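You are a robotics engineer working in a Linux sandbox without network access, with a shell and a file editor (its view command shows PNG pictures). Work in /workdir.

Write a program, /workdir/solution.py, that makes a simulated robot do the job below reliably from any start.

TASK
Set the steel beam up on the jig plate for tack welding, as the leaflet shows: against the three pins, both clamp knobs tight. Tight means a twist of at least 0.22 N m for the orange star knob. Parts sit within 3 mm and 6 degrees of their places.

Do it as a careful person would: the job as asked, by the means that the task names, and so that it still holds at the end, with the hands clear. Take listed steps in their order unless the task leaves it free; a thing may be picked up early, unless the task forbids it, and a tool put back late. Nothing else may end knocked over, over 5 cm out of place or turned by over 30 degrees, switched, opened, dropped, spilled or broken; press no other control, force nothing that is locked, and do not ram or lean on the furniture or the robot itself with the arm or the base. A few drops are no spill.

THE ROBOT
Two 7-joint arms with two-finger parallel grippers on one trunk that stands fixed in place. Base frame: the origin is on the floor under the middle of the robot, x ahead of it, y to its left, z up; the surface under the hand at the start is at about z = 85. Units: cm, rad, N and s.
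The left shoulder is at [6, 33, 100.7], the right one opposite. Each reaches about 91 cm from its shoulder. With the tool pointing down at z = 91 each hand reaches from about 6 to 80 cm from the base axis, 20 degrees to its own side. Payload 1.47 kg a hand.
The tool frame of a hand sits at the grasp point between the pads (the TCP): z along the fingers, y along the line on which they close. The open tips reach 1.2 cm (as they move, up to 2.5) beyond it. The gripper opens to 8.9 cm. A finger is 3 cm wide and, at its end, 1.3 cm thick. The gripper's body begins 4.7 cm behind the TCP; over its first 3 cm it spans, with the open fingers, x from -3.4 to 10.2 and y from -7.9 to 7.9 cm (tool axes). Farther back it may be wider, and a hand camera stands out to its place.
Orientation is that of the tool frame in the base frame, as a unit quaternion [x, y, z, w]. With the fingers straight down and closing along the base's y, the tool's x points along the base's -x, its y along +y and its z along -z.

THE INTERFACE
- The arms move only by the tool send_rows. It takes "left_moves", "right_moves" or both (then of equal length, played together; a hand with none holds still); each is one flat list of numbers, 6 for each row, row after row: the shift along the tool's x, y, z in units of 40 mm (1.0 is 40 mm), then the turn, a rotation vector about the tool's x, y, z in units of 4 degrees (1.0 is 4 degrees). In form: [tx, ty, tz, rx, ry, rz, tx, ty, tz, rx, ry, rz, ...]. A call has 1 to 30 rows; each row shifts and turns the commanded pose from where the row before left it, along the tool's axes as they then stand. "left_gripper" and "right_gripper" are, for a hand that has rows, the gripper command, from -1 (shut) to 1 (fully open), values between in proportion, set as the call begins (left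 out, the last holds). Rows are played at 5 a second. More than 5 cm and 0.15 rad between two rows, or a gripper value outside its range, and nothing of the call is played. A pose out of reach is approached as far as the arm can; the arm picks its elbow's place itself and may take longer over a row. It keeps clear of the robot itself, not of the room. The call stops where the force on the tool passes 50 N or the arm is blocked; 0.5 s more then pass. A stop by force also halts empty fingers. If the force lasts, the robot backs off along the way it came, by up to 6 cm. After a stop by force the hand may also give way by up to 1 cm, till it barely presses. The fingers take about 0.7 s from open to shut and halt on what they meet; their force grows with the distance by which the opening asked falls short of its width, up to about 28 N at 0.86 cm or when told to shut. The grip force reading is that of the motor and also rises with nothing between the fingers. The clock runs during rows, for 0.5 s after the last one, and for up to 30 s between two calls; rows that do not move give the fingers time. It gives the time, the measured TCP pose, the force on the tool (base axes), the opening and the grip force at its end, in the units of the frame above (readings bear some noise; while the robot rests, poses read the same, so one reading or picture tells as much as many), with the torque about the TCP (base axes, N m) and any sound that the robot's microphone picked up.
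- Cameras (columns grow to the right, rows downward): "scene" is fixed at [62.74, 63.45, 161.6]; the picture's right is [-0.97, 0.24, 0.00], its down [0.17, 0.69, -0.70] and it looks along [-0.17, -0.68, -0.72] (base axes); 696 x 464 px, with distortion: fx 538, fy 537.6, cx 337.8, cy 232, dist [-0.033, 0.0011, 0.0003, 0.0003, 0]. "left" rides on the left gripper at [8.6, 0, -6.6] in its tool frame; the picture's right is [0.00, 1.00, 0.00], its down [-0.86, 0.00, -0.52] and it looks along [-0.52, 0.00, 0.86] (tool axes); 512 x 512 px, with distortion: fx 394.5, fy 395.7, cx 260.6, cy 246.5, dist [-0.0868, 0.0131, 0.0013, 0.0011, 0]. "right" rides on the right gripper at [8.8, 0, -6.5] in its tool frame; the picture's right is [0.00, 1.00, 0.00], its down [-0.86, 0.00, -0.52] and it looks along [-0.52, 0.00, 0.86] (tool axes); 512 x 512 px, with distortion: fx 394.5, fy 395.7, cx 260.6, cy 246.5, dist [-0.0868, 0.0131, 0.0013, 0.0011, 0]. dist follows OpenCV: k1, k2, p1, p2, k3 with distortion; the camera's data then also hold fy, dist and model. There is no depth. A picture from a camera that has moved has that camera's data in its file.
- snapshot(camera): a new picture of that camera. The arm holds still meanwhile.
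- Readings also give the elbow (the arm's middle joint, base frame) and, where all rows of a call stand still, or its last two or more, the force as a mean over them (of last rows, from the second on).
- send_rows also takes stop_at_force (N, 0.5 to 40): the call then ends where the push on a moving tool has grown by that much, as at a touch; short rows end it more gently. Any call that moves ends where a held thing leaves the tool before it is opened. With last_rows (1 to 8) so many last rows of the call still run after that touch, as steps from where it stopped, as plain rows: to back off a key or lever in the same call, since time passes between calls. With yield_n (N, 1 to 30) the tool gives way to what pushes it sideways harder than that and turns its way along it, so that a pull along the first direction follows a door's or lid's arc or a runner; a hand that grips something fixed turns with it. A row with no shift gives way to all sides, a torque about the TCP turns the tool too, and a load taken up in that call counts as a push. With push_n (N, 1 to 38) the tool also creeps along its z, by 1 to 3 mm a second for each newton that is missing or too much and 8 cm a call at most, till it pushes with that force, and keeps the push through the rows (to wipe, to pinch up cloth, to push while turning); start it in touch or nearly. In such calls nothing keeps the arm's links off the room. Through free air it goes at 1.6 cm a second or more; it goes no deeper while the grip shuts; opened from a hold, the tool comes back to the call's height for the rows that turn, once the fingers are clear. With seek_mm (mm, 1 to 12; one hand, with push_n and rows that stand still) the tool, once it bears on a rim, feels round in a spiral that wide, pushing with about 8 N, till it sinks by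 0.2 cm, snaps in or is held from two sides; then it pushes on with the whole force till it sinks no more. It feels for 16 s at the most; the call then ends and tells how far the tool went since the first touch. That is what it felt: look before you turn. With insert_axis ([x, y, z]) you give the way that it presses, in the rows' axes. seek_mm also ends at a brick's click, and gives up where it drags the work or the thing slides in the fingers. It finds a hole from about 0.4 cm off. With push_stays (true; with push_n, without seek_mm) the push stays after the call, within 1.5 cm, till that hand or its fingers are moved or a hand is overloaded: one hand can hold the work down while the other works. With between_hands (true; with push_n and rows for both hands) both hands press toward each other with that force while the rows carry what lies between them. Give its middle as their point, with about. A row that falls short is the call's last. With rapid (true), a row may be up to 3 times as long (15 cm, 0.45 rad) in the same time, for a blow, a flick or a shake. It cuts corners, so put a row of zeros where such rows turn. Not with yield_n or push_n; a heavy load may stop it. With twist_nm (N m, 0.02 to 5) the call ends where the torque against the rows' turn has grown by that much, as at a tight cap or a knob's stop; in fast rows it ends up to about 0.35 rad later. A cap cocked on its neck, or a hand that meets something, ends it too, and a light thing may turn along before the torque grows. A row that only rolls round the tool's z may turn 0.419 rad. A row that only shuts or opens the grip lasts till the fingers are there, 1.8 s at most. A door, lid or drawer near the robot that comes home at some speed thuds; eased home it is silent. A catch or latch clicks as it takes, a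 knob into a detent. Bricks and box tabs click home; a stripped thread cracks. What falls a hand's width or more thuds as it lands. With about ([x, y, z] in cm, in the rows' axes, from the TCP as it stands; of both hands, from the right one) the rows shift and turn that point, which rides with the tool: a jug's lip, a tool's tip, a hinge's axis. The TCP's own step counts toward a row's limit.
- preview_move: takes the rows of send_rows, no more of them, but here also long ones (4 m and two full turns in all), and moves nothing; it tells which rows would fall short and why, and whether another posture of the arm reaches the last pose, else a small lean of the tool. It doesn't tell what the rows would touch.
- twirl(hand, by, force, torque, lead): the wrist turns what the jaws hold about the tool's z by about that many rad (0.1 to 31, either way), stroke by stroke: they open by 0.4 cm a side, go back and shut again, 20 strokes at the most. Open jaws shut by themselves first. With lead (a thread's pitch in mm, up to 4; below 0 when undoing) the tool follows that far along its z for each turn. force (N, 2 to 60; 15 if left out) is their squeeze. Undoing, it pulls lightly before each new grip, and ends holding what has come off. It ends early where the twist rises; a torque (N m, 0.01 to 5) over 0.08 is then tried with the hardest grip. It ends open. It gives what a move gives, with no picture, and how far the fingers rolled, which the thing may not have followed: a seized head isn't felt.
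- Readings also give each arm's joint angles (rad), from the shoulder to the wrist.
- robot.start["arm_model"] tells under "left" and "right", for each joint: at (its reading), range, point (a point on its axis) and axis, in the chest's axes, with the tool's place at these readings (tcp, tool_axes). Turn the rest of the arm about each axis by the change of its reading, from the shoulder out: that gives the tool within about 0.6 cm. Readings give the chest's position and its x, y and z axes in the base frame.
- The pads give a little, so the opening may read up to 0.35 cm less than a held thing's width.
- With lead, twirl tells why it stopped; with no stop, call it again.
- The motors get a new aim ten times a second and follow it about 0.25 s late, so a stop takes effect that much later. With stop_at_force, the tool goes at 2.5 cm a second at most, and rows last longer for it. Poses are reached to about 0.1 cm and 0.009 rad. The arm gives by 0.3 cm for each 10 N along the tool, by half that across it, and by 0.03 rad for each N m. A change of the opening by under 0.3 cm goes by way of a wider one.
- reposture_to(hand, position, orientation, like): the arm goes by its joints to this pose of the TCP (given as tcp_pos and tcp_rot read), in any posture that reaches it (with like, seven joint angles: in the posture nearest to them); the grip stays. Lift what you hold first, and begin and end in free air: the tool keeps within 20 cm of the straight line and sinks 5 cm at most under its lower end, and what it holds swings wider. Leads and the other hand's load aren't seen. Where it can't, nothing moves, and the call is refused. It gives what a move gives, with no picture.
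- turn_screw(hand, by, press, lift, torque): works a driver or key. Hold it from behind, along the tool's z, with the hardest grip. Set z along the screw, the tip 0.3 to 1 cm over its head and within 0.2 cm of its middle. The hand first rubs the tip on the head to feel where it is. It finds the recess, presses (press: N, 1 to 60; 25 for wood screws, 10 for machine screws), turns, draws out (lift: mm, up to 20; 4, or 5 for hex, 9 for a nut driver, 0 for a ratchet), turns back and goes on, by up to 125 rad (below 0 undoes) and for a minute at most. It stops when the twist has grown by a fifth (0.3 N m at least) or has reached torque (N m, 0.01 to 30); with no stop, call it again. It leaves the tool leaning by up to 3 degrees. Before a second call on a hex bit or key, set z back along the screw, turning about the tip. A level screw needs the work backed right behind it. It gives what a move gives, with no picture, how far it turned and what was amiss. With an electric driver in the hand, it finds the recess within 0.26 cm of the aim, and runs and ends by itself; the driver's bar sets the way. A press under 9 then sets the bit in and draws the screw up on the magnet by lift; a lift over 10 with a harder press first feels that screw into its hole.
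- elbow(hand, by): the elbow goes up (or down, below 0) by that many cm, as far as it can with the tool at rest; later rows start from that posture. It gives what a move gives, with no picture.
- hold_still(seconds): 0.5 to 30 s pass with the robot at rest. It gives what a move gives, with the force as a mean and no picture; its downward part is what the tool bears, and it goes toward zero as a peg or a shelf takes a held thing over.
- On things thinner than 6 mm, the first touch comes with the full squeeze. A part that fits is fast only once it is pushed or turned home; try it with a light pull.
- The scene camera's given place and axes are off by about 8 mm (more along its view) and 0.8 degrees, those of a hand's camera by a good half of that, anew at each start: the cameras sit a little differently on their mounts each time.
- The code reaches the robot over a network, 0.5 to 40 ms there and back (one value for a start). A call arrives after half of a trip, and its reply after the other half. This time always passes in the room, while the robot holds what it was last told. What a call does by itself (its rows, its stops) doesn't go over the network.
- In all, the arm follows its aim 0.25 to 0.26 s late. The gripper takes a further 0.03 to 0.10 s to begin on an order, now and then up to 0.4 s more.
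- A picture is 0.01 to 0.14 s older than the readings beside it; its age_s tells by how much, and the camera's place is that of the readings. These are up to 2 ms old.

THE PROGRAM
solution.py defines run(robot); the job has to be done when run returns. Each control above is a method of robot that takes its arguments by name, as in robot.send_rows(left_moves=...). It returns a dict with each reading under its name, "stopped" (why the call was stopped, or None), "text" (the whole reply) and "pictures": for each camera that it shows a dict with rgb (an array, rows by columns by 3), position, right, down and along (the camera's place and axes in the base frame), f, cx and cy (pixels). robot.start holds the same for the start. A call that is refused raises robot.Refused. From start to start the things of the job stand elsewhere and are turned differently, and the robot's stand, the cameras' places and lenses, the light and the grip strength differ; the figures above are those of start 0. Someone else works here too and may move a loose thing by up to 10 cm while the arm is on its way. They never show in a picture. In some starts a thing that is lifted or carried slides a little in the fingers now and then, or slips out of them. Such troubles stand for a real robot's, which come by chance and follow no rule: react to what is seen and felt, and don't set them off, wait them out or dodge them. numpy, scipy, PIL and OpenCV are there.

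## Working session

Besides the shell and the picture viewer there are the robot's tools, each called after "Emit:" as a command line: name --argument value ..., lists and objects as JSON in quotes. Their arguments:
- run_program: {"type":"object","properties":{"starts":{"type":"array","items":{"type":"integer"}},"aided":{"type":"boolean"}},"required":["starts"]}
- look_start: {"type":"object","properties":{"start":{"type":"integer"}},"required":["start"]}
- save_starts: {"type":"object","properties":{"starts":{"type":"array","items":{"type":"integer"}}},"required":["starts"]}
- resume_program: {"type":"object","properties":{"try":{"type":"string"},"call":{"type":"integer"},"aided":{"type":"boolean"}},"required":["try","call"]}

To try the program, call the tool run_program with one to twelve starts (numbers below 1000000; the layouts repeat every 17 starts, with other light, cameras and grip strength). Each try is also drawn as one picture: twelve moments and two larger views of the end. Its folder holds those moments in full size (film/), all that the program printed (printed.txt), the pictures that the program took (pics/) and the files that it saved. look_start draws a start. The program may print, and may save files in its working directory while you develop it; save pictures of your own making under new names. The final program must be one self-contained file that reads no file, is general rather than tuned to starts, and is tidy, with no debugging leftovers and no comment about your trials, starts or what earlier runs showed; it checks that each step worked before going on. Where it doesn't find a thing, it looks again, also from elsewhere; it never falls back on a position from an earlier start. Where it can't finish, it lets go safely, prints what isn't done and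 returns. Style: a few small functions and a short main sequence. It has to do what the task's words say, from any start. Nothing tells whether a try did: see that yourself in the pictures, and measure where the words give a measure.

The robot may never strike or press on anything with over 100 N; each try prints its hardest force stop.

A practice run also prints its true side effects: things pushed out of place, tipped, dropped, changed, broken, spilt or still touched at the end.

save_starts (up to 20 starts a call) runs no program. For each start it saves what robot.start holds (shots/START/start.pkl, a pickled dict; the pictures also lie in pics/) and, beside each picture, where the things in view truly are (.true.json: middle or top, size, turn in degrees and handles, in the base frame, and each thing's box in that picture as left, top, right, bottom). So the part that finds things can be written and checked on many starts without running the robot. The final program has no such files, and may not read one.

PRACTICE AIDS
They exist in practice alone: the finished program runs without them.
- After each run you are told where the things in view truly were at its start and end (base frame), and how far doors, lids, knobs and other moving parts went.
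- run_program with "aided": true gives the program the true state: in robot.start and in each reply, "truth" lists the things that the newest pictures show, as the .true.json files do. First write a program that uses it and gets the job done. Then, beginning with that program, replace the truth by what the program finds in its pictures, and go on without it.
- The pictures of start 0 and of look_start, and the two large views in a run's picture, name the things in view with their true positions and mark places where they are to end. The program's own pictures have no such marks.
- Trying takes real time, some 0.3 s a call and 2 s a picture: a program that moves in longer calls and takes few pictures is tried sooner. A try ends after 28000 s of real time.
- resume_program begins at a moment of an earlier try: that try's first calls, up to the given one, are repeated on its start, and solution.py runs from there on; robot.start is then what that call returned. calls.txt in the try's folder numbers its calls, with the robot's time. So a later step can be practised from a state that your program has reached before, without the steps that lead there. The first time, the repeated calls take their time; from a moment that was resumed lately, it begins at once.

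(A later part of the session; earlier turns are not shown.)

View /workdir/runs/019_start22/film.png

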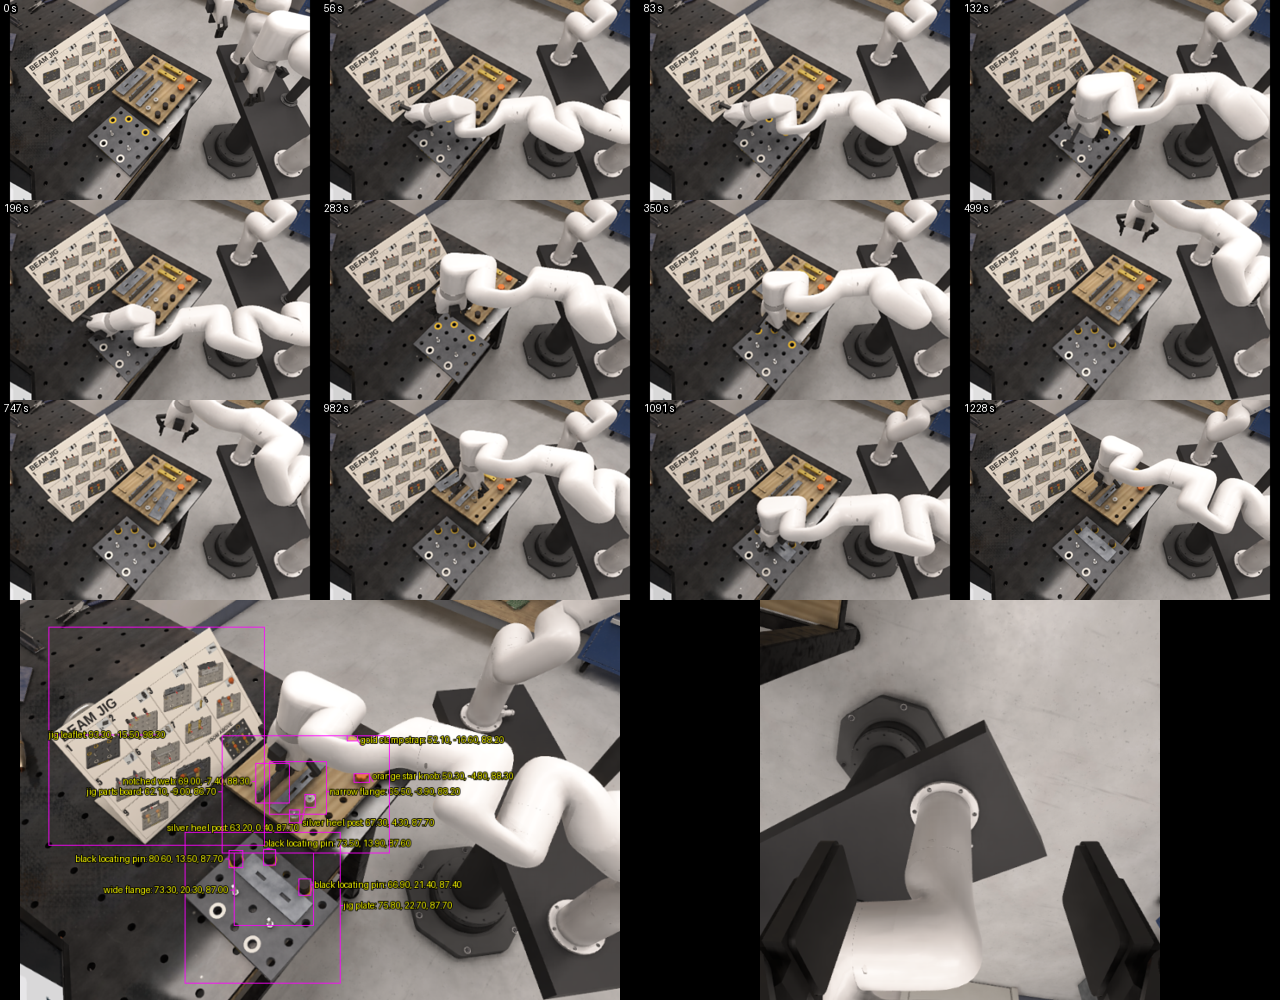

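```bash
cd /workdir/dev; ./lg 019_start23 | sed -n '/=== step 11/,$p' | grep -v '^relocate\|^candid\|^lined\|^beam\|^load' | cut -c1-150 | awk '/^stroke/{n++; if(n%6>1 && $0 ~ /None/) next} {print}' | head -70
```

```text
=== step 11 star knob call 252 t 506.30 cpu 82.51
plan star knob left 3.15 width 3.35 final [ 39.77  -6.46  90.22 -13.99   0.65 136.8 ] NoneType
take star knob [-0.02  0.07  0.  ] 0.71
gripped [ 0.02 -0.02  0.06] 3.36 [ 0.2  0.1 -0.1] False
lower [-0.15 -0.08  0.69] [-0.6 -0.4  0. ] True
stroke 120.10 [-0.07  0.1   0.65] [-2.7 -1.7 -2.5] [-0.04  0.02  0.  ] 3.36 None
stroke 120.48 [-0.   -0.28  0.45] [-7.2  2.4  0.3] [0.07 0.03 0.  ] 3.32 None
stroke 120.33 [ 0.   -0.35  0.47] [ 5.1 -3.1  1. ] [0.07 0.12 0.02] 3.33 None
stroke 120.09 [-0.03 -0.22  0.24] [-0.1  0.3 -0.1] [ 0.1  -0.03  0.03] 3.29 None
stroke 119.93 [-0.09  0.02  0.13] [-2.9 -2.8 -0.5] [-0.21 -0.1   0.02] 3.30 None
stroke 58.02 [ 0.09 -0.07  0.18] [0.3 0.  0.3] [ 0.03 -0.03 -0.05] 3.31 stopped in row 10 (left hand): the torque grew by the amount asked; the comman
stroke 25.96 [ 0.05 -0.13  0.17] [ 1.5 -1.6  0.3] [ 0.14 -0.05 -0.15] 3.27 stopped in row 15 (left hand): the torque grew by the amount asked; the com
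stroke 5.38 [0.04 0.08 0.05] [ 1.2 -1.9  0.8] [ 0.29  0.1  -0.06] 3.30 stopped in row 5 (left hand): the torque grew by the amount asked; the commande
stroke 5.07 [-0.04  0.01 -0.11] [-0.5 -0.4 -1.1] [-0.33 -0.22 -0.08] 3.22 stopped in row 4 (left hand): the torque grew by the amount asked; the comma
stroke 4.48 [0.08 0.07 0.05] [ 1.8 -0.9  0.1] [ 0.32  0.21 -0.23] 3.24 stopped in row 4 (left hand): the torque grew by the amount asked; the commande
stroke 1.51 [-0.    0.02  0.01] [4.5 1.  0.5] [-0.05  0.11 -0.29] 3.27 stopped in row 3 (left hand): the torque grew by the amount asked; the commande
stroke 2.11 [-0.01  0.03  0.06] [2.3 0.3 0.4] [ 0.02  0.14 -0.29] 3.26 stopped in row 3 (left hand): the torque grew by the amount asked; the commande
stroke 2.00 [0.02 0.04 0.04] [-3.1  1.5  1.2] [-0.17 -0.23 -0.21] 3.24 stopped in row 4 (left hand): the torque grew by the amount asked; the commande
stroke 2.39 [ 0.    0.05 -0.04] [ 1.4 -1.1  0.4] [ 0.26  0.21 -0.19] 3.24 stopped in row 3 (left hand): the torque grew by the amount asked; the comma
stroke 1.98 [ 0.08  0.11 -0.13] [ 1.3 -0.1 -0.7] [ 0.    0.12 -0.2 ] 3.25 stopped in row 3 (left hand): the torque grew by the amount asked; the comma
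stroke 1.97 [-0.03  0.04  0.05] [-1.6  0.3  0.7] [ 0.28  0.   -0.17] 3.25 stopped in row 3 (left hand): the torque grew by the amount asked; the comma
stroke 1.10 [ 0.05  0.1  -0.05] [ 0.1 -0.8  0.2] [ 0.27  0.13 -0.21] 3.23 stopped in row 3 (left hand): the torque grew by the amount asked; the comma
stroke 1.11 [-0.02  0.04  0.03] [-0.9  0.1  0. ] [ 0.29  0.1  -0.22] 3.25 stopped in row 3 (left hand): the torque grew by the amount asked; the comma
stroke 0.63 [-0.05  0.03  0.01] [2.3 0.2 0. ] [-0.06  0.14 -0.24] 3.22 stopped in row 3 (left hand): the torque grew by the amount asked; the commande
stroke 1.10 [-0.02  0.03 -0.03] [-1.6  0.1 -0.4] [ 0.33  0.2  -0.2 ] 3.22 stopped in row 3 (left hand): the torque grew by the amount asked; the comma
PRINT Trying again: the star knob does not get tight.
examine star knob [73.42  8.56 91.2 ] tilt 0.00 0.74 True
=== step 11 star knob call 422 t 918.50 cpu 109.92
take star knob [-0.05 -0.    0.  ] 0.59
gripped [-0.01  0.09 -0.01] 3.36 [1.2 0.2 0.2] False
stroke 0.45 [-0.06 -0.03 -0.02] [-1.   0.9  0.6] [-0.04 -0.14 -0.13] 3.36 stopped in row 2 (left hand): the torque grew by the amount asked; the comma
stroke 0.46 [-0.06 -0.04 -0.02] [-1.5  0.4 -0.5] [-0.13 -0.02 -0.21] 3.36 stopped in row 3 (left hand): the torque grew by the amount asked; the comma
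stroke 0.58 [-0.06 -0.02  0.06] [-1.4  0.2  0.3] [ 0.38  0.02 -0.22] 3.35 stopped in row 3 (left hand): the torque grew by the amount asked; the comma
stroke 0.93 [-0.03 -0.03  0.13] [0.2 1.  0.9] [-0.35 -0.05 -0.13] 3.38 stopped in row 3 (left hand): the torque grew by the amount asked; the commande
stroke 1.94 [-0.02 -0.06 -0.02] [-1.2  2.9  0.8] [-0.26 -0.04 -0.15] 3.38 stopped in row 3 (left hand): the torque grew by the amount asked; the comma
stroke 0.46 [-0.02 -0.04 -0.05] [-0.3 -0.7  0.1] [ 0.11  0.05 -0.23] 3.32 stopped in row 2 (left hand): the torque grew by the amount asked; the comma
stroke 0.81 [-0.01 -0.05  0.  ] [-0.6 -1.   0.1] [-0.21  0.08 -0.15] 3.31 stopped in row 3 (left hand): the torque grew by the amount asked; the comma
stroke 0.92 [-0.03 -0.04  0.03] [-0.8 -0.2  1.2] [-0.22 -0.05 -0.06] 3.28 stopped in row 3 (left hand): the torque grew by the amount asked; the comma
stroke 0.47 [-0.04 -0.03 -0.04] [0.  1.4 0.8] [ 0.05  0.04 -0.31] 3.32 stopped in row 3 (left hand): the torque grew by the amount asked; the commande
=== step 12 star knob call 458 t 978.90 cpu 111.32
plan star knob left 3.74 width 3.35 final [ 32.67 -13.76  90.22 -13.    -5.19 172.09] NoneType
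take star knob [ 0.04 -0.02  0.  ] 0.65
gripped [ 0.07 -0.05 -0.04] 3.33 [ 0.5 -0.8  0.1] False
lower [-0.1  -0.03  0.7 ] [-4.4  0.9  0.5] True
stroke 60.25 [ 0.15 -0.27  0.73] [ 0.3 -2.4  3.1] [ 0.08 -0.01  0.06] 3.40 None
stroke 59.95 [-0.01 -0.09  0.77] [-0.2  0.3 -0.4] [ 0.   -0.02 -0.04] 3.37 None
stroke 60.18 [-0.01 -0.11  0.55] [0.3 0.9 2.2] [0.04 0.08 0.02] 3.37 None
stroke 59.90 [-0.05 -0.06  0.59] [-0.1 -3.   1.7] [0.04 0.03 0.04] 3.33 None
stroke 59.95 [-0.02 -0.08  0.34] [-2.5 -1.  -2.4] [ 0.01 -0.05  0.01] 3.37 None
stroke 59.83 [-0.03 -0.08  0.14] [-2.3 -0.1  0.2] [ 0.03 -0.05  0.04] 3.32 None
stroke 59.77 [-0.08 -0.03  0.22] [ 0.3 -3.  -0.8] [-0.03 -0.04  0.03] 3.29 None
stroke 59.93 [-0.09  0.01  0.28] [ 1.1 -3.6  0.6] [-0.11 -0.01  0.  ] 3.32 None
stroke 60.08 [-0.01 -0.08  0.17] [ 1.  -2.5 -0.2] [ 0.1  -0.07  0.04] 3.34 None
stroke 59.83 [-0.04 -0.06  0.11] [0.3 0.  1.6] [ 0.03  0.04 -0.03] 3.32 None
stroke 59.86 [-0.09 -0.02 -0.01] [ 2.2 -3.2  0.6] [0.06 0.01 0.02] 3.31 None
stroke 60.21 [ 0.03 -0.15  0.1 ] [ 4.  -0.7 -0.3] [0.06 0.09 0.06] 3.31 None
stroke 8.33 [-0.11 -0.05  0.04] [ 0.1 -0.3  0. ] [-0.11 -0.02 -0.07] 3.32 stopped in row 3 (left hand): the torque grew by the amount asked; the comma
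stroke 21.54 [-0.11 -0.04  0.03] [-0.5 -0.6 -0.1] [ 0.    0.   -0.15] 3.32 stopped in row 13 (left hand): the torque grew by the amount asked; the com
stroke 5.32 [ 0.   -0.07 -0.05] [-2.3  0.6  0.9] [ 0.06 -0.09  0.01] 3.33 stopped in row 4 (left hand): the torque grew by the amount asked; the comma
stroke 4.30 [ 0.08 -0.04 -0.02] [ 0.5  0.  -0.2] [ 0.12 -0.1  -0.13] 3.26 stopped in row 4 (left hand): the torque grew by the amount asked; the comma
stroke 3.84 [-0.07 -0.06  0.14] [-1.6  0.3  1.9] [-0.25 -0.09 -0.06] 3.23 stopped in row 4 (left hand): the torque grew by the amount asked; the comma
stroke 1.62 [ 0.01 -0.03 -0.06] [-1.5  0.4  1.2] [-0.28 -0.18 -0.12] 3.25 stopped in row 3 (left hand): the torque grew by the amount asked; the comma
stroke 0.93 [-0.03 -0.03  0.  ] [-0.2 -1.   0.7] [ 0.09  0.16 -0.21] 3.24 stopped in row 3 (left hand): the torque grew by the amount asked; the comma
stroke 1.52 [ 0.05 -0.02  0.09] [-0.8  1.3  1.3] [ 0.14  0.09 -0.14] 3.24 stopped in row 3 (left hand): the torque grew by the amount asked; the comma
stroke 0.57 [-0.01 -0.05  0.04] [-1.6  1.5  0.8] [-0.29 -0.19 -0.15] 3.24 stopped in row 3 (left hand): the torque grew by the amount asked; the comma
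stroke 2.22 [-0.04 -0.05 -0.06] [-2.3 -0.4  1.5] [ 0.03 -0.1  -0.14] 3.24 stopped in row 3 (left hand): the torque grew by the amount asked; the comma
stroke 1.52 [ 0.02 -0.05  0.  ] [-1.3  0.2  0.1] [ 0.   -0.2  -0.24] 3.22 stopped in row 3 (left hand): the torque grew by the amount asked; the comma
stroke 0.59 [ 0.05 -0.01  0.06] [-1.3  0.4  1.8] [-0.13  0.05 -0.14] 3.25 stopped in row 3 (left hand): the torque grew by the amount asked; the comma
stroke 1.04 [ 0.   -0.05  0.02] [-2.3  1.2  0.8] [-0.17 -0.02 -0.13] 3.24 stopped in row 3 (left hand): the torque grew by the amount asked; the comma
stroke 0.71 [-0.11 -0.08  0.08] [-0.4 -0.7  1.3] [-0.05  0.12 -0.11] 3.22 stopped in row 3 (left hand): the torque grew by the amount asked; the comma
```

```bash
cd /workdir/dev; ./lg 019_start25 | sed -n '8,$p' | grep -v '^relocate\|^candid\|^lined\|^beam\|^load\|^take\|^lower\|^confirm' | cut -c1-140 | head -80; tail -12 ../runs/019_start25/log.txt | cut -c1-250
```

```text
examine star knob [37.24 -8.36 88.31] tilt 0.00 0.66 True
pull ((-5 -2.50) [-3.83  3.21  0.  ]) expect [75.   17.16 86.91] -123.62
pushed [-0.1  0.4  0.9] [-3.46  1.43  1.39]
pull ((5 -2.50) [-3.83  3.21  0.  ]) expect [72.44 18.24 86.91] -139.26
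pushed [-0.3  0.4 -0.1] [-3.8   2.26  0.85]
pull ((-5 -2.50) [-1.5  2.6  0. ]) expect [72.08 20.22 86.91] -130.76
pushed [-0.4  0.1 -0.5] [-1.75  1.21  0.55]
=== step 0 locating pin call 54 t 150.50 cpu 43.95
plan locating pin left 2.13 width 2.46 final [ 55.73   9.15  90.46 -20.    -0.14 116.01] NoneType
gripped [0.11 0.   0.02] 2.47 [-0.6 -1.1  0.5] False
=== step 1 locating pin call 67 t 171.20 cpu 45.65
plan locating pin left 0.93 width 2.46 final [ 51.66   4.66  90.25  -4.92  -4.98 167.21] NoneType
gripped [ 0.09 -0.02 -0.02] 2.45 [-0.4 -0.9  0.3] False
=== step 2 locating pin call 82 t 193.20 cpu 47.46
plan locating pin left 1.59 width 2.46 final [ 47.57   0.82  90.38  -9.83  -9.97 173.14] NoneType
gripped [-0.03 -0.01 -0.1 ] 2.45 [ 1.1 -1.   0.4] False
=== step 3 wide flange call 96 t 216.80 cpu 49.50
plan wide flange right 13.27 width 5.60  [ 64.38 -14.06  90.11  -0.    -0.   207.46] ndarray
gripped [ 0.05  0.02 -0.03] 5.59 [-1.   0.2  1.3] False
lay down [ -5.94 -10.92   0.6 ] [ 49.12   0.99  89.24  -0.    -0.   187.15]
examine wide flange [51.21  2.99 87.19] tilt 177.42 0.91 True
plan wide flange right 14.23 width 5.60  [ 49.07   0.88  89.44  -1.67  -1.97 188.47] ndarray
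gripped [-0.04 -0.08  0.02] 0.00 [-5.5  3.8  9.4] False
PRINT Trying again: the fingers did not close on the wide flange.
examine wide flange [51.63  2.74 87.18] tilt 1.87 0.91 True
=== step 3 wide flange call 139 t 352.40 cpu 90.88
plan wide flange left 16.69 width 5.60  [ 49.53   0.58  89.42  -0.94  -1.62 263.96] ndarray
gripped [ 0.02 -0.   -0.02] 0.02 [-5.2  4.1 11.7] False
PRINT Trying again: the fingers did not close on the wide flange.
examine wide flange [52.23  2.33 87.24] tilt 2.99 0.89 True
=== step 3 wide flange call 167 t 428.90 cpu 121.09
plan wide flange right 16.80 width 5.60  [ 50.22   0.1   89.5   -1.91  -2.31 193.5 ] Handover
gripped [-0.06 -0.04 -0.01] 0.01 [-3.1  2.   8.8] False
PRINT Trying again: the fingers did not close on the wide flange.
examine wide flange [52.28  2.32 87.18] tilt 4.34 0.88 True
=== step 3 wide flange call 195 t 520.10 cpu 155.19
rough ((0.35 right 7.60 [ 52.28   2.32  88.76  -0.    -0.   165.  ]))
gripped [ 0.04 -0.04 -0.  ] 6.68 [-3.5  5.2  4.3] False
lay down [-7.29 10.07  0.92] [ 67.17 -10.7   89.8    0.58   0.09 169.01]
PRINT Trying again: the wide flange slipped from the fingers.
lay down [-6.92 10.28  1.29] [ 67.05 -11.11  90.18   0.36  -0.2  168.46]
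examine heel post [60.64  2.72 88.26] tilt 70.84 0.64 True
examine wide flange [ 66.58 -11.19  89.02] tilt 43.11 0.86 True
examine web [ 74.23 -12.57  90.46] tilt 8.91 0.50 True
examine web [ 69.69 -16.04  87.76] tilt 145.43 0.31 True
examine web [ 71.79 -13.66  87.59] tilt 42.89 0.26 True
examine web [85.4   3.67 89.17] tilt 70.25 0.13 True
examine web [83.69  4.25 90.04] tilt 68.77 0.13 True
examine web [84.07  3.63 89.6 ] tilt 110.62 0.14 True
examine web [78.13 -8.32 87.65] tilt 157.99 0.47 True
=== step 3 wide flange call 320 t 1040.60 cpu 467.45
rough ((-1.23 right 4.80 [ 66.58 -11.19  89.36  -0.    -0.   165.  ]))
gripped [ 0.02  0.   -0.  ] 0.61 [ 0.6 -4.5  3.1] False
lay down [-7.88  6.31  3.03] [ 64.91  -7.86  90.6   -0.34  -0.13 162.27]
examine wide flange [64.24 -8.08 90.95] tilt 43.56 0.17 False
PRINT Trying again: the wide flange does not lie as it should.
examine wide flange [ 65.33 -12.49  88.26] tilt 4.72 0.76 True
=== step 3 wide flange call 358 t 1158.40 cpu 509.28
plan wide flange right 16.56 width 5.60  [ 62.57 -13.56  90.57   4.05   2.43 178.56] Handover
gripped [-0.06 -0.04  0.02] 5.61 [0.2 0.2 0.3] False
PRINT Trying again: the wide flange slipped from the fingers.
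examine heel post [61.76  3.95 88.34] tilt 73.24 0.58 True
examine wide flange [53.77 -4.27 89.43] tilt 7.73 0.88 True
examine heel post [ 67.19 -18.33  85.21] tilt 54.44 0.25 True
examine heel post [ 70.77 -15.38  85.43] tilt 72.79 0.55 True
=== step 3 wide flange call 458 t 1476.20 cpu 655.33
plan wide flange left 7.63 width 5.60 final [ 54.52  -3.29  91.51   4.47  -6.3  266.23] NoneType
gripped [-0.07  0.05  0.02] 5.60 [ 0.8 -0.3 -0.1] False
slide [0.15 3.42 0.03] [-0.1  1.  -2.6] True
slide [-0.1   3.45  0.03] [-0.7  0.4 -2.8] True
=== step 4 web call 477 t 1506.10 cpu 657.42
plan web right 15.22 width 0.60  [ 74.84  -9.88  90.76  -6.18 -24.09 209.23] Handover
gripped [ 0.03  0.01 -0.08] 0.00 [-0.5  0.1 -1.2] False
PRINT Trying again: the fingers did not close on the web.
=== step 4 web call 493 t 1554.40 cpu 668.09
plan web left 1.72 width 0.60 final [61.52 -7.38 90.58  9.95 -9.85 81.33] NoneType
gripped [-0.07  0.05  0.08] 0.60 [ 1.  -1.2  0.1] False
slide [-0.09  3.54  0.62] [-9.5  2.8 -2.4] False
slide [-0.11  3.55  0.62] [-16.9  -0.1  -0.1] False
=== step 5 gusset call 512 t 1583.80 cpu 670.38
      #576 t1737.1 send_rows n1 {'right_gripper': -0.2134831460674158} p[48.94, -5.14, 90.59] F[-0.3, 0.9, 0.2] T[0.0, -0.01, 0.01] w3.47 J[-0.7, 1.3, 1.4, 1.6, -0.3, 1.4, -1.7] e107 stops so far: 3, the hardest at 52 N
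      #577 t1738.6 send_rows n5 {} p[48.89, -5.22, 95.29] F[0.2, 0.1, -0.1] T[-0.03, -0.01, 0.0] w3.47 J[-0.7, 1.3, 1.5, 1.6, -0.2, 1.4, -1.6] e109 stops so far: 3, the hardest at 52 N
travel 15 114.70
      #578 t1743.2 send_rows n19 {} p[26.13, -47.09, 114.66] F[-0.1, 0.4, 0.6] T[-0.04, 0.0, -0.04] w3.47 J[-2.3, 1.1, 2.6, 2.1, -0.6, 2.0, -0.9] e118 stops so far: 3, the hardest at 52 N
travel 8 116.78
      #579 t1746.0 send_rows n10 {} p[44.56, -59.72, 113.62] F[0.0, -1.3, 0.1] T[-0.01, 0.0, 0.0] w3.47 J[-1.8, 0.8, 1.9, 1.5, -0.8, 1.9, -1.2] e123 stops so far: 3, the hardest at 52 N
PRINT Stopped: it found no way there; nothing moved. The heel post is not set in. The heel post is not set in. The clamp strap is not set in. The clamp strap is not set in. The star knob is not set in. The star knob is not set in. The narrow flange i
      #580 t1746.7 send_rows n1 {'left_gripper': 1.0} p[25.99, 46.99, 114.79] F[0.5, -1.1, 0.7] T[0.01, -0.02, -0.01] w8.89 J[0.0, -0.8, -0.3, 2.1, -0.3, 1.8, 1.6] e125 stops so far: 3, the hardest at 52 N
      #581 t1747.6 send_rows n1 {'right_gripper': 0.049438202247190866} p[44.54, -59.73, 113.64] F[0.7, -0.2, 0.4] T[0.04, -0.02, 0.0] w4.69 J[-1.8, 0.8, 1.9, 1.5, -0.8, 1.9, -1.2] e123 stops so far: 3, the hardest at 52 N
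travel 3 114.79
      #582 t1749.2 send_rows n4 {} p[26.0, 46.99, 114.68] F[0.3, 0.1, -0.2] T[-0.01, 0.02, -0.02] w8.89 J[0.0, -0.8, -0.3, 2.1, -0.3, 1.8, 1.6] e125 stops so far: 3, the hardest at 52 N
end t 1749.20 calls 582 real 2600.58 cpu 703.31
```

```bash
cd /workdir/dev; ./lg 019_start26 | sed -n '8,$p' | grep -v '^candid\|^lined\|^beam (\|^take\|^relocate parts' | awk '/^stroke/{n++; if(n%8>0) next} {print}' | sed -n '/=== step 11/,$p' | cut -c1-130 | head -120; ./lg 019_start26 | grep -n '^pull\|^=== step [0-9] ' | cut -c1-100
```

```text
=== step 11 star knob call 254 t 482.40 cpu 81.86
plan star knob left 3.27 width 3.35 final [ 40.48   0.89  90.31 -11.02 -16.69 189.5 ] NoneType
gripped [-0.03 -0.02 -0.07] 3.35 [-0.5 -0.2 -0.2] False
load [-0.13 -0.01  0.27] [ 0.    1.79 -0.02] px 2.47 0.46 0.81
lower [-0.06 -0.14  0.69] [ 0.1 -1.8 -3.6] True
PRINT Trying again: the star knob slipped from the fingers.
relocate jig plate [74.8  19.41 86.9 ] 74.66 0.85
examine star knob [68.77  4.29 86.54] tilt 44.47 0.17 True
examine star knob [68.74  5.61 87.3 ] tilt 56.57 0.31 True
examine star knob [76.51  9.26 88.62] tilt 90.87 0.55 True
=== step 11 star knob call 310 t 623.60 cpu 128.92
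rough ((-1.17 left 3.30 [ 76.74   9.33  90.02  -3.03  -9.   284.89]))
gripped [ 0.06 -0.08  0.03] 3.56 [0.4 0.  0.9] False
lay down [8.9  3.98 1.95] [ 47.38 -15.52  90.29  -8.37  -4.37 271.2 ]
lower [-0.02  0.07 -0.22] [0.1 0.3 0.9] True
examine star knob [ 47.06 -15.78  88.48] tilt 88.51 0.55 True
plan star knob right 23.01 width 3.45 final [ 47.26 -16.55  90.6    7.08  13.76  35.45] ndarray
gripped [0.05 0.03 0.05] 3.37 [0.5 0.4 0.1] False
lay down [-5.04  8.01  0.69] [ 60.62  -7.5   90.57 -31.93 -18.69  95.31]
lower [ 0.03  0.1  -0.15] [-0.4 -0.4 -0.7] True
examine star knob [61.22 -7.82 88.13] tilt 53.06 0.38 True
PRINT Trying again: the star knob does not lie as it should.
relocate jig plate [74.8  19.41 86.9 ] 74.65 0.85
examine star knob [61.26 -7.76 88.26] tilt 55.08 0.48 True
examine star knob [61.23 -7.74 88.25] tilt 55.17 0.49 True
examine star knob [61.24 -7.72 88.45] tilt 55.60 0.50 True
examine star knob [68.58  6.02 86.86] tilt 38.23 0.14 True
examine star knob [68.92  5.45 87.76] tilt 44.44 0.15 False
examine star knob [68.61  4.82 86.5 ] tilt 50.56 0.20 True
examine star knob [61.24 -7.77 88.45] tilt 55.19 0.48 True
=== step 11 star knob call 446 t 1043.80 cpu 304.11
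plan star knob left 13.58 width 3.45 final [ 61.86  -7.68  91.27 -10.8    7.03 157.37] NoneType
gripped [-0.09  0.07 -0.06] 3.32 [-0.4 -1.   0.3] False
PRINT Trying again: the star knob cannot be set in as it is held.
lay down [-6.64  5.52  0.69] [ 59.57  -5.45  91.4   -6.77   1.77 111.  ]
load [-0.15  0.    0.08] [-0.   -1.49  0.02] px 1.08 0.50 0.62
lower [ 0.11 -0.01 -0.02] [0.2 0.1 1.7] True
relocate jig plate [74.79 19.43 86.9 ] 74.65 0.84
examine star knob [59.3  -5.12 88.48] tilt 53.46 0.53 True
examine star knob [59.33 -5.14 88.47] tilt 53.56 0.59 True
=== step 11 star knob call 494 t 1171.30 cpu 354.88
plan star knob left 6.58 width 3.35 final [ 58.76  -6.27  90.23  25.45 -11.31  91.35] NoneType
gripped [ 0.04 -0.07  0.04] 3.36 [-0.3 -1.4  0.2] False
load [-0.01 -0.03  0.09] [ 0.01 -2.53 -0.04] px 3.43 0.37 0.54
lower [-0.06 -0.08  0.72] [1.  0.6 0.8] True
stroke 119.92 [-0.07  0.04  0.51] [ 0.8 -4.8 -0.2] [-0.04  0.01 -0.01] 3.26 None
stroke 118.73 [-0.1  -0.05  0.11] [ 22.9 -18.7  -0.1] [-0.41 -0.33  0.12] 3.24 None
stroke 118.84 [-0.12  0.05 -0.1 ] [ 14.5 -15.9   0.6] [-0.23 -0.3   0.06] 3.24 None
PRINT Trying again: the star knob does not get tight.
relocate jig plate [74.69 19.48 86.9 ] 74.49 0.86
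examine star knob [75.75 14.02 91.56] tilt 0.00 0.75 True
=== step 11 star knob call 700 t 1827.70 cpu 384.82
gripped [-0.01  0.03  0.08] 3.37 [0.3 0.2 2.4] False
stroke 59.89 [ 0.09 -0.03  0.41] [-1.7  2.3  3.6] [ 0.03 -0.04  0.03] 3.37 None
stroke 0.24 [-0.03 -0.32  0.26] [14.7 -4.6  0.7] [0.03 0.23 0.12] 3.34 None
stroke 1.08 [-0.36 -0.    0.21] [ 9.3 -2.1 -0.4] [0.04 0.04 0.07] 3.41 stopped in row 7 (left hand): the torque grew by the amount
stroke 0.88 [-0.15  0.01  0.23] [ 8.8 -1.4  0.1] [0.02 0.1  0.11] 3.43 stopped in row 6 (left hand): the torque grew by the amount
stroke 1.15 [0.01 0.   0.3 ] [ 8.1 -1.5 -0.2] [0.02 0.1  0.1 ] 3.47 stopped in row 6 (left hand): the torque grew by the amount as
stroke 1.86 [ 0.17 -0.02  0.4 ] [10.7 -3.4  0.2] [0.04 0.17 0.15] 3.50 stopped in row 7 (left hand): the torque grew by the amount
=== step 12 star knob call 874 t 2094.40 cpu 387.56
plan star knob left 3.83 width 3.35 final [ 34.75  -5.85  90.23 -10.04   9.75  99.32] NoneType
gripped [ 0.03 -0.05  0.07] 0.00 [-0.8  0.4 -0.6] False
PRINT Trying again: the fingers did not close on the star knob.
relocate jig plate [74.27 19.46 86.9 ] 73.10 0.83
examine star knob [ 41.37 -10.15  88.47] tilt 54.50 0.52 True
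examine star knob [ 41.35 -10.14  88.46] tilt 54.16 0.47 True
examine star knob [ 41.36 -10.13  88.46] tilt 54.21 0.53 True
examine star knob [68.12  4.7  86.19] tilt 44.79 0.16 True
examine star knob [67.68  4.23 87.9 ] tilt 131.05 0.23 True
examine star knob [68.08  5.76 87.26] tilt 43.75 0.15 True
examine star knob [ 41.38 -10.14  88.47] tilt 54.33 0.47 True
=== step 12 star knob call 984 t 2399.00 cpu 511.27
plan star knob left 7.35 width 3.45 final [ 42.45 -11.02  90.8   15.68  18.63 192.96] NoneType
gripped [ 0.01  0.03 -0.07] 3.34 [0.3 0.5 0.1] False
load [0.11 0.01 0.25] [ 0.01  3.66 -0.02] px 5.48 0.39 0.71
lower [-0.02 -0.06  0.56] [ 0.  -1.7  0.3] True
stroke 119.37 [ 0.   -0.35  0.32] [ 2.  -7.3  0.4] [-0.24 -0.21  0.02] 3.24 None
stroke 119.53 [-0.11  0.11  0.01] [  9.4 -13.7   0.8] [-0.3  -0.17  0.11] 3.28 None
stroke 118.63 [-0.01 -0.47  0.11] [ 23.4 -15.8   0.5] [-0.33 -0.2   0.12] 3.23 None
stroke 119.14 [-0.04 -0.25  0.06] [ 16.8 -16.7  -0.9] [-0.16 -0.3   0.1 ] 3.26 None
PRINT Trying again: the star knob does not get tight.
relocate jig plate [74.2  19.49 86.9 ] 73.16 0.84
examine star knob [78.1  23.55 91.2 ] tilt 0.00 0.73 True
=== step 12 star knob call 1186 t 3040.30 cpu 532.74
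gripped [ 0.04 -0.06  0.  ] 3.36 [ 4.3 -0.8 -0.6] False
stroke 1.12 [ 0.11 -0.13  0.33] [21.6 -2.8  0.5] [0.03 0.28 0.09] 3.28 None
PRINT Trying again: the star knob slipped from the fingers.
relocate jig plate [74.16 19.6  86.9 ] 72.07 0.11
relocate jig plate [72.26 20.54 86.9 ] 79.72 0.89
examine star knob [75.67 25.   91.2 ] tilt 0.00 0.67 True
=== step 12 star knob call 1259 t 3172.50 cpu 551.37
gripped [ 0.08 -0.03  0.03] 3.35 [ 1.3 -2.7  0.3] False
stroke 1.16 [-0.05 -0.12  0.04] [-1.5 -0.6  0.7] [-0.17  0.13 -0.11] 3.35 stopped in row 3 (left hand): the torque grew by the amo
stroke 0.70 [-0.01 -0.07 -0.02] [ 1.1 -0.2 -0.1] [-0.04  0.12 -0.19] 3.28 stopped in row 3 (left hand): the torque grew by the amo
stroke 0.82 [ 0.06 -0.07 -0.01] [2.8 0.2 0.6] [ 0.06  0.17 -0.2 ] 3.27 stopped in row 3 (left hand): the torque grew by the amount
stroke 0.70 [ 0.03 -0.09  0.09] [ 1.3 -1.1 -0.2] [ 0.19  0.25 -0.25] 3.22 stopped in row 3 (left hand): the torque grew by the amo
stroke 0.93 [-0.01 -0.11  0.01] [ 3.4 -0.6 -0.2] [ 0.04  0.16 -0.22] 3.25 stopped in row 3 (left hand): the torque grew by the amo
=== step 13 narrow flange call 1428 t 3468.10 cpu 554.22
plan narrow flange left 0.33 width 2.78 final [ 54.56  -0.12  89.86  -0.    -0.   259.59] NoneType
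gripped [ 0.01 -0.1   0.03] 2.77 [-1.4  0.4  0.6] False
load [ 0.1  -0.03  0.08] [-0.    0.21 -0.15] px 4.88 0.41 0.77
lower [-0.08  0.01  0.41] [ 0.4 -0.4 -2.3] True
push {} [68.86 21.07 92.42] [-0.8  0.4  6.6]
lower [ 0.02 -0.03  0.43] [ 0.   0.3 -0.4] True
lower [0.11 0.25 0.43] [ 0.6 -0.3 -2.1] True
lower [-0.01  0.    0.44] [ 0.4 -0.1 -2.7] True
lower [0.04 0.29 0.43] [ 0.4 -0.8 -1.3] True
lower [-0.02 -0.29  0.42] [-0.2 -0.6 -2.1] True
lower [0.12 0.38 0.44] [ 0.1 -0.1 -1.3] True
lower [-0.09 -0.38  0.4 ] [ 0.2 -0.4 -2.3] True
load [ 0.03  0.01 -0.01] [-0.   -0.24 -0.02] px 1.16 0.75 0.79
lower [ 0.11 -0.03  0.43] [ 0.2  1.2 -1.1] True
push {} [69.07 21.01 92.43] [-0.1  0.3  7.3]
lower [ 0.18 -0.08  0.43] [-0.5  0.5  0. ] True
lower [0.07 0.05 0.41] [ 0.5 -0.2 -1.3] True
lower [-0.02 -0.09  0.45] [-0.4  0.8 -1. ] True
lower [0.   0.17 0.44] [-1.1  0.7 -1.9] True
lower [-0.08 -0.34  0.4 ] [ 0.3 -0.6 -2.1] True
lower [-0.03  0.36  0.47] [-0.7 -1.1 -1.8] True
lower [-0.07 -0.47  0.42] [-0.6 -0.5 -1.5] True
10:=== step 0 locating pin call 23 t 75.30 cpu 32.18
18:=== step 1 locating pin call 37 t 96.00 cpu 34.46
26:=== step 2 locating pin call 53 t 118.20 cpu 36.13
34:=== step 3 wide flange call 69 t 140.60 cpu 37.65
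49:=== step 4 web call 103 t 212.10 cpu 46.44
59:=== step 5 gusset call 122 t 241.40 cpu 50.05
68:=== step 6 gusset call 139 t 266.40 cpu 52.79
77:=== step 7 heel post call 161 t 295.30 cpu 54.62
85:=== step 8 heel post call 177 t 320.30 cpu 57.11
93:=== step 9 clamp strap call 191 t 344.10 cpu 59.41
```

```bash
cd /workdir/dev; f=../runs/019_start26/log.txt; sed -n '/=== step 11/,/PRINT/p' $f | grep -v '^travel\|^follow\|snapshot' | tail -22 | sed 's/send_rows //; s/^ *//; s/\(\.[0-9][0-9]\)[0-9][0-9]*/\1/g; s/left_gripper/g/' | cut -c1-230; echo; sed -n '/call 494/,/PRINT/p' $f | grep -v '^travel\|^follow\|snapshot' | sed 's/send_rows //; s/^ *//; s/\(\.[0-9][0-9]\)[0-9][0-9]*/\1/g; s/left_gripper/g/' | cut -c1-230 | sed -n '92,112p'
```

```text
#864 t2080.7 n1 {'g': 0.02} p[75.39, 14.92, 93.53] F[0.7, -0.3, 0.1] T[-0.02, 0.0, 0.05] w4.58 J[-0.0, 1.2, 0.6, 0.4, 0.0, 1.6, -2.1] e107 
#865 t2081.4 n12 {} p[75.39, 14.92, 93.54] F[-0.2, 0.2, -1.2] T[0.03, 0.01, 0.01] w4.58 J[-0.0, 1.2, 0.6, 0.4, 0.0, 1.6, -2.1] e107 left hand out of reach, approached as far as the arm can: row 1 (row 1: the arm is stretched; shor
#866 t2082.3 n1 {'g': -1.0} p[75.4, 14.91, 93.54] F[-0.4, -0.7, -0.6] T[0.0, 0.01, 0.01] w3.54 J[-0.0, 1.2, 0.6, 0.4, 0.0, 1.6, -2.1] e107 
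#867 t2085.4 n30 {'twist_nm': np.float64(0.35)} p[75.4, 14.9, 93.54] F[9.2, -1.8, 0.1] T[0.02, 0.02, 0.09] w3.54 J[-0.0, 1.2, 0.6, 0.4, -0.0, 1.5, -2.2] e107 stopped in row 7 (left hand): the torque grew by the amount asked; the c
stroke 1.48 [ 0.19 -0.04  0.41] [ 9.2 -1.8  0.1] [0.02 0.02 0.09] 3.54 stopped in row 7 (left hand): the torque grew by the amount asked; the commanded pose is now the measured one
#868 t2087.2 n1 {'g': 0.02} p[75.39, 14.89, 93.54] F[-0.2, 0.1, 0.4] T[0.0, -0.03, -0.03] w4.58 J[-0.0, 1.2, 0.6, 0.4, -0.0, 1.5, -2.2] e107 
#869 t2087.9 n12 {} p[75.32, 14.92, 93.58] F[-0.1, -0.7, 0.4] T[-0.02, 0.02, 0.02] w4.58 J[-0.0, 1.2, 0.6, 0.4, -0.0, 1.5, -2.2] e107 left hand out of reach, approached as far as the arm can: row 1 (row 1: the arm is stretched; sh
#870 t2088.8 n1 {'g': -1.0} p[75.36, 14.89, 93.62] F[2.7, -1.4, 0.8] T[-0.01, 0.01, 0.03] w3.51 J[-0.0, 1.2, 0.6, 0.4, -0.0, 1.5, -2.2] e107 
#871 t2089.8 n30 {'twist_nm': np.float64(0.32)} p[75.36, 14.9, 93.62] F[19.1, -5.9, 0.1] T[0.1, 0.13, 0.2] w3.51 J[-0.0, 1.2, 0.6, 0.4, -0.0, 1.6, -2.2] e107 left hand out of reach, approached as far as the arm can: row 2 (row 2: 
#872 t2090.7 n2 {'twist_nm': np.float64(0.32)} p[75.35, 14.9, 93.61] F[30.9, -11.1, 0.4] T[0.07, 0.01, 0.37] w3.51 J[-0.0, 1.2, 0.6, 0.3, -0.0, 1.6, -2.2] e106 
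stroke 1.26 [ 0.15 -0.05  0.49] [ 30.9 -11.1   0.4] [0.07 0.01 0.37] 3.51 None
#873 t2092.8 n1 {'g': 0.02} p[75.36, 14.89, 93.6] F[-0.2, 0.4, 0.4] T[0.0, -0.01, -0.01] w4.55 J[-0.0, 1.2, 0.6, 0.3, -0.0, 1.6, -2.2] e106 
#874 t2094.4 n5 {} p[73.86, 16.07, 98.62] F[-0.1, -0.2, -0.3] T[0.0, -0.02, 0.02] w4.55 J[-0.1, 1.1, 0.6, 0.5, 0.0, 1.6, -2.2] e112 
=== step 12 star knob call 874 t 2094.40 cpu 387.56
plan star knob left 3.83 width 3.35 final [ 34.75  -5.85  90.23 -10.04   9.75  99.32] NoneType
#875 t2098.4 n15 {'g': 0.02} p[34.41, -5.86, 95.57] F[-0.8, 0.0, -0.2] T[0.05, -0.01, 0.01] w4.55 J[0.0, 0.1, 0.8, 2.0, 0.2, 1.1, -1.6] e130 
take star knob [0.09 0.08 0.  ] 0.67
#877 t2101.5 n11 {'stop_at_force': 8} p[35.11, -5.41, 90.17] F[0.7, -0.4, 0.1] T[-0.01, -0.02, -0.03] w4.55 J[0.0, 0.2, 0.8, 2.1, 0.2, 0.9, -1.6] e129 
#878 t2102.4 n1 {} p[34.85, -5.84, 90.17] F[0.5, 0.1, -0.2] T[0.01, -0.04, 0.0] w4.55 J[0.1, 0.2, 0.8, 2.1, 0.2, 0.9, -1.6] e129 
#879 t2103.5 n1 {'g': -1.0} p[34.89, -5.87, 90.16] F[-0.8, 0.4, -0.6] T[-0.01, 0.0, 0.0] w0.00 J[0.1, 0.2, 0.8, 2.1, 0.2, 0.9, -1.6] e129 
gripped [ 0.03 -0.05  0.07] 0.00 [-0.8  0.4 -0.6] False
PRINT Trying again: the fingers did not close on the star knob.

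#569 t1397.3 n30 {'twist_nm': np.float64(0.3)} p[75.73, 14.29, 93.66] F[15.1, -16.3, 0.4] T[-0.15, -0.35, 0.05] w3.22 J[-0.1, 0.8, 0.5, 1.1, 0.1, 1.0, -1.1] e117 
#570 t1398.2 n2 {'twist_nm': np.float64(0.3)} p[75.74, 14.3, 93.65] F[14.8, -16.6, 0.0] T[-0.14, -0.36, 0.06] w3.22 J[-0.1, 0.9, 0.5, 1.1, 0.1, 1.1, -1.2] e116 
stroke 119.30 [ 0.01 -0.35  0.42] [ 14.8 -16.6   0. ] [-0.14 -0.36  0.06] 3.22 None
#571 t1400.0 n1 {'g': 0.02} p[75.76, 14.33, 93.63] F[0.5, 0.8, 0.0] T[0.02, -0.03, -0.01] w4.53 J[-0.1, 0.9, 0.5, 1.1, 0.1, 1.1, -1.2] e116 
#572 t1404.1 n18 {} p[75.11, 14.25, 93.34] F[2.3, -5.7, -1.2] T[-0.11, -0.04, -0.07] w4.65 J[0.6, 0.8, -0.3, 1.1, -0.2, 1.1, 1.2] e117 
#573 t1405.2 n1 {'g': -1.0} p[75.53, 13.67, 93.44] F[23.4, -15.4, 0.9] T[-0.03, -0.06, -0.07] w3.23 J[0.6, 0.8, -0.3, 1.1, -0.2, 1.1, 1.2] e117 
#574 t1411.8 n30 {'twist_nm': np.float64(0.29)} p[75.43, 14.01, 93.4] F[21.9, -14.5, -0.8] T[-0.13, -0.3, 0.0] w3.23 J[0.2, 0.6, 0.1, 1.5, -0.1, 0.6, 0.1] e122 
#575 t1418.3 n30 {'twist_nm': np.float64(0.29)} p[75.69, 14.36, 93.4] F[19.0, -17.4, 0.1] T[-0.17, -0.17, 0.07] w3.23 J[-0.1, 0.8, 0.5, 1.1, 0.1, 1.1, -1.1] e117 
#576 t1419.3 n2 {'twist_nm': np.float64(0.29)} p[75.7, 14.37, 93.4] F[21.8, -18.0, 0.5] T[-0.35, -0.06, 0.08] w3.23 J[-0.1, 0.9, 0.5, 1.1, 0.1, 1.1, -1.2] e116 
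stroke 119.35 [-0.04 -0.24  0.16] [ 21.8 -18.    0.5] [-0.35 -0.06  0.08] 3.23 None
#577 t1421.0 n1 {'g': 0.02} p[75.72, 14.38, 93.4] F[-0.6, 0.3, 0.5] T[0.0, -0.04, 0.02] w4.51 J[-0.1, 0.9, 0.5, 1.1, 0.1, 1.1, -1.2] e116 
#578 t1425.2 n18 {} p[74.97, 14.13, 93.28] F[5.8, -7.4, -3.6] T[-0.12, -0.04, -0.06] w4.67 J[0.6, 0.8, -0.3, 1.1, -0.2, 1.1, 1.2] e117 
#579 t1426.3 n1 {'g': -1.0} p[75.37, 13.55, 93.37] F[19.4, -15.2, 0.2] T[-0.1, -0.11, -0.16] w3.24 J[0.6, 0.8, -0.3, 1.1, -0.2, 1.1, 1.2] e117 
#580 t1432.8 n30 {'twist_nm': np.float64(0.19)} p[75.25, 14.09, 93.37] F[20.6, -15.4, -0.1] T[-0.38, -0.42, -0.05] w3.24 J[0.2, 0.6, 0.1, 1.5, -0.1, 0.6, 0.1] e122 
#581 t1439.4 n30 {'twist_nm': np.float64(0.19)} p[75.61, 14.51, 93.35] F[15.1, -15.7, 0.3] T[-0.33, -0.39, 0.09] w3.24 J[-0.1, 0.8, 0.5, 1.1, 0.1, 1.0, -1.1] e117 
#582 t1440.3 n2 {'twist_nm': np.float64(0.19)} p[75.63, 14.52, 93.35] F[22.9, -18.7, -0.1] T[-0.41, -0.33, 0.12] w3.24 J[-0.1, 0.9, 0.5, 1.1, 0.1, 1.1, -1.2] e117 
stroke 118.73 [-0.1  -0.05  0.11] [ 22.9 -18.7  -0.1] [-0.41 -0.33  0.12] 3.24 None
#583 t1442.0 n1 {'g': 0.02} p[75.64, 14.53, 93.34] F[-0.7, 0.3, 0.3] T[0.0, 0.02, -0.01] w4.52 J[-0.1, 0.9, 0.5, 1.1, 0.1, 1.1, -1.2] e116 
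#584 t1446.2 n18 {} p[74.93, 14.1, 93.28] F[5.2, -6.2, -3.5] T[-0.15, -0.05, -0.08] w4.70 J[0.6, 0.8, -0.3, 1.1, -0.2, 1.1, 1.2] e117 
#585 t1447.3 n1 {'g': -1.0} p[75.36, 13.52, 93.42] F[21.2, -15.1, 0.3] T[-0.01, -0.07, -0.17] w3.22 J[0.6, 0.8, -0.3, 1.1, -0.2, 1.1, 1.2] e117 
#586 t1453.9 n30 {'twist_nm': np.float64(0.18)} p[75.22, 14.09, 93.36] F[16.7, -13.5, 0.2] T[-0.36, -0.43, -0.07] w3.22 J[0.2, 0.6, 0.1, 1.5, -0.1, 0.6, 0.1] e122 
```

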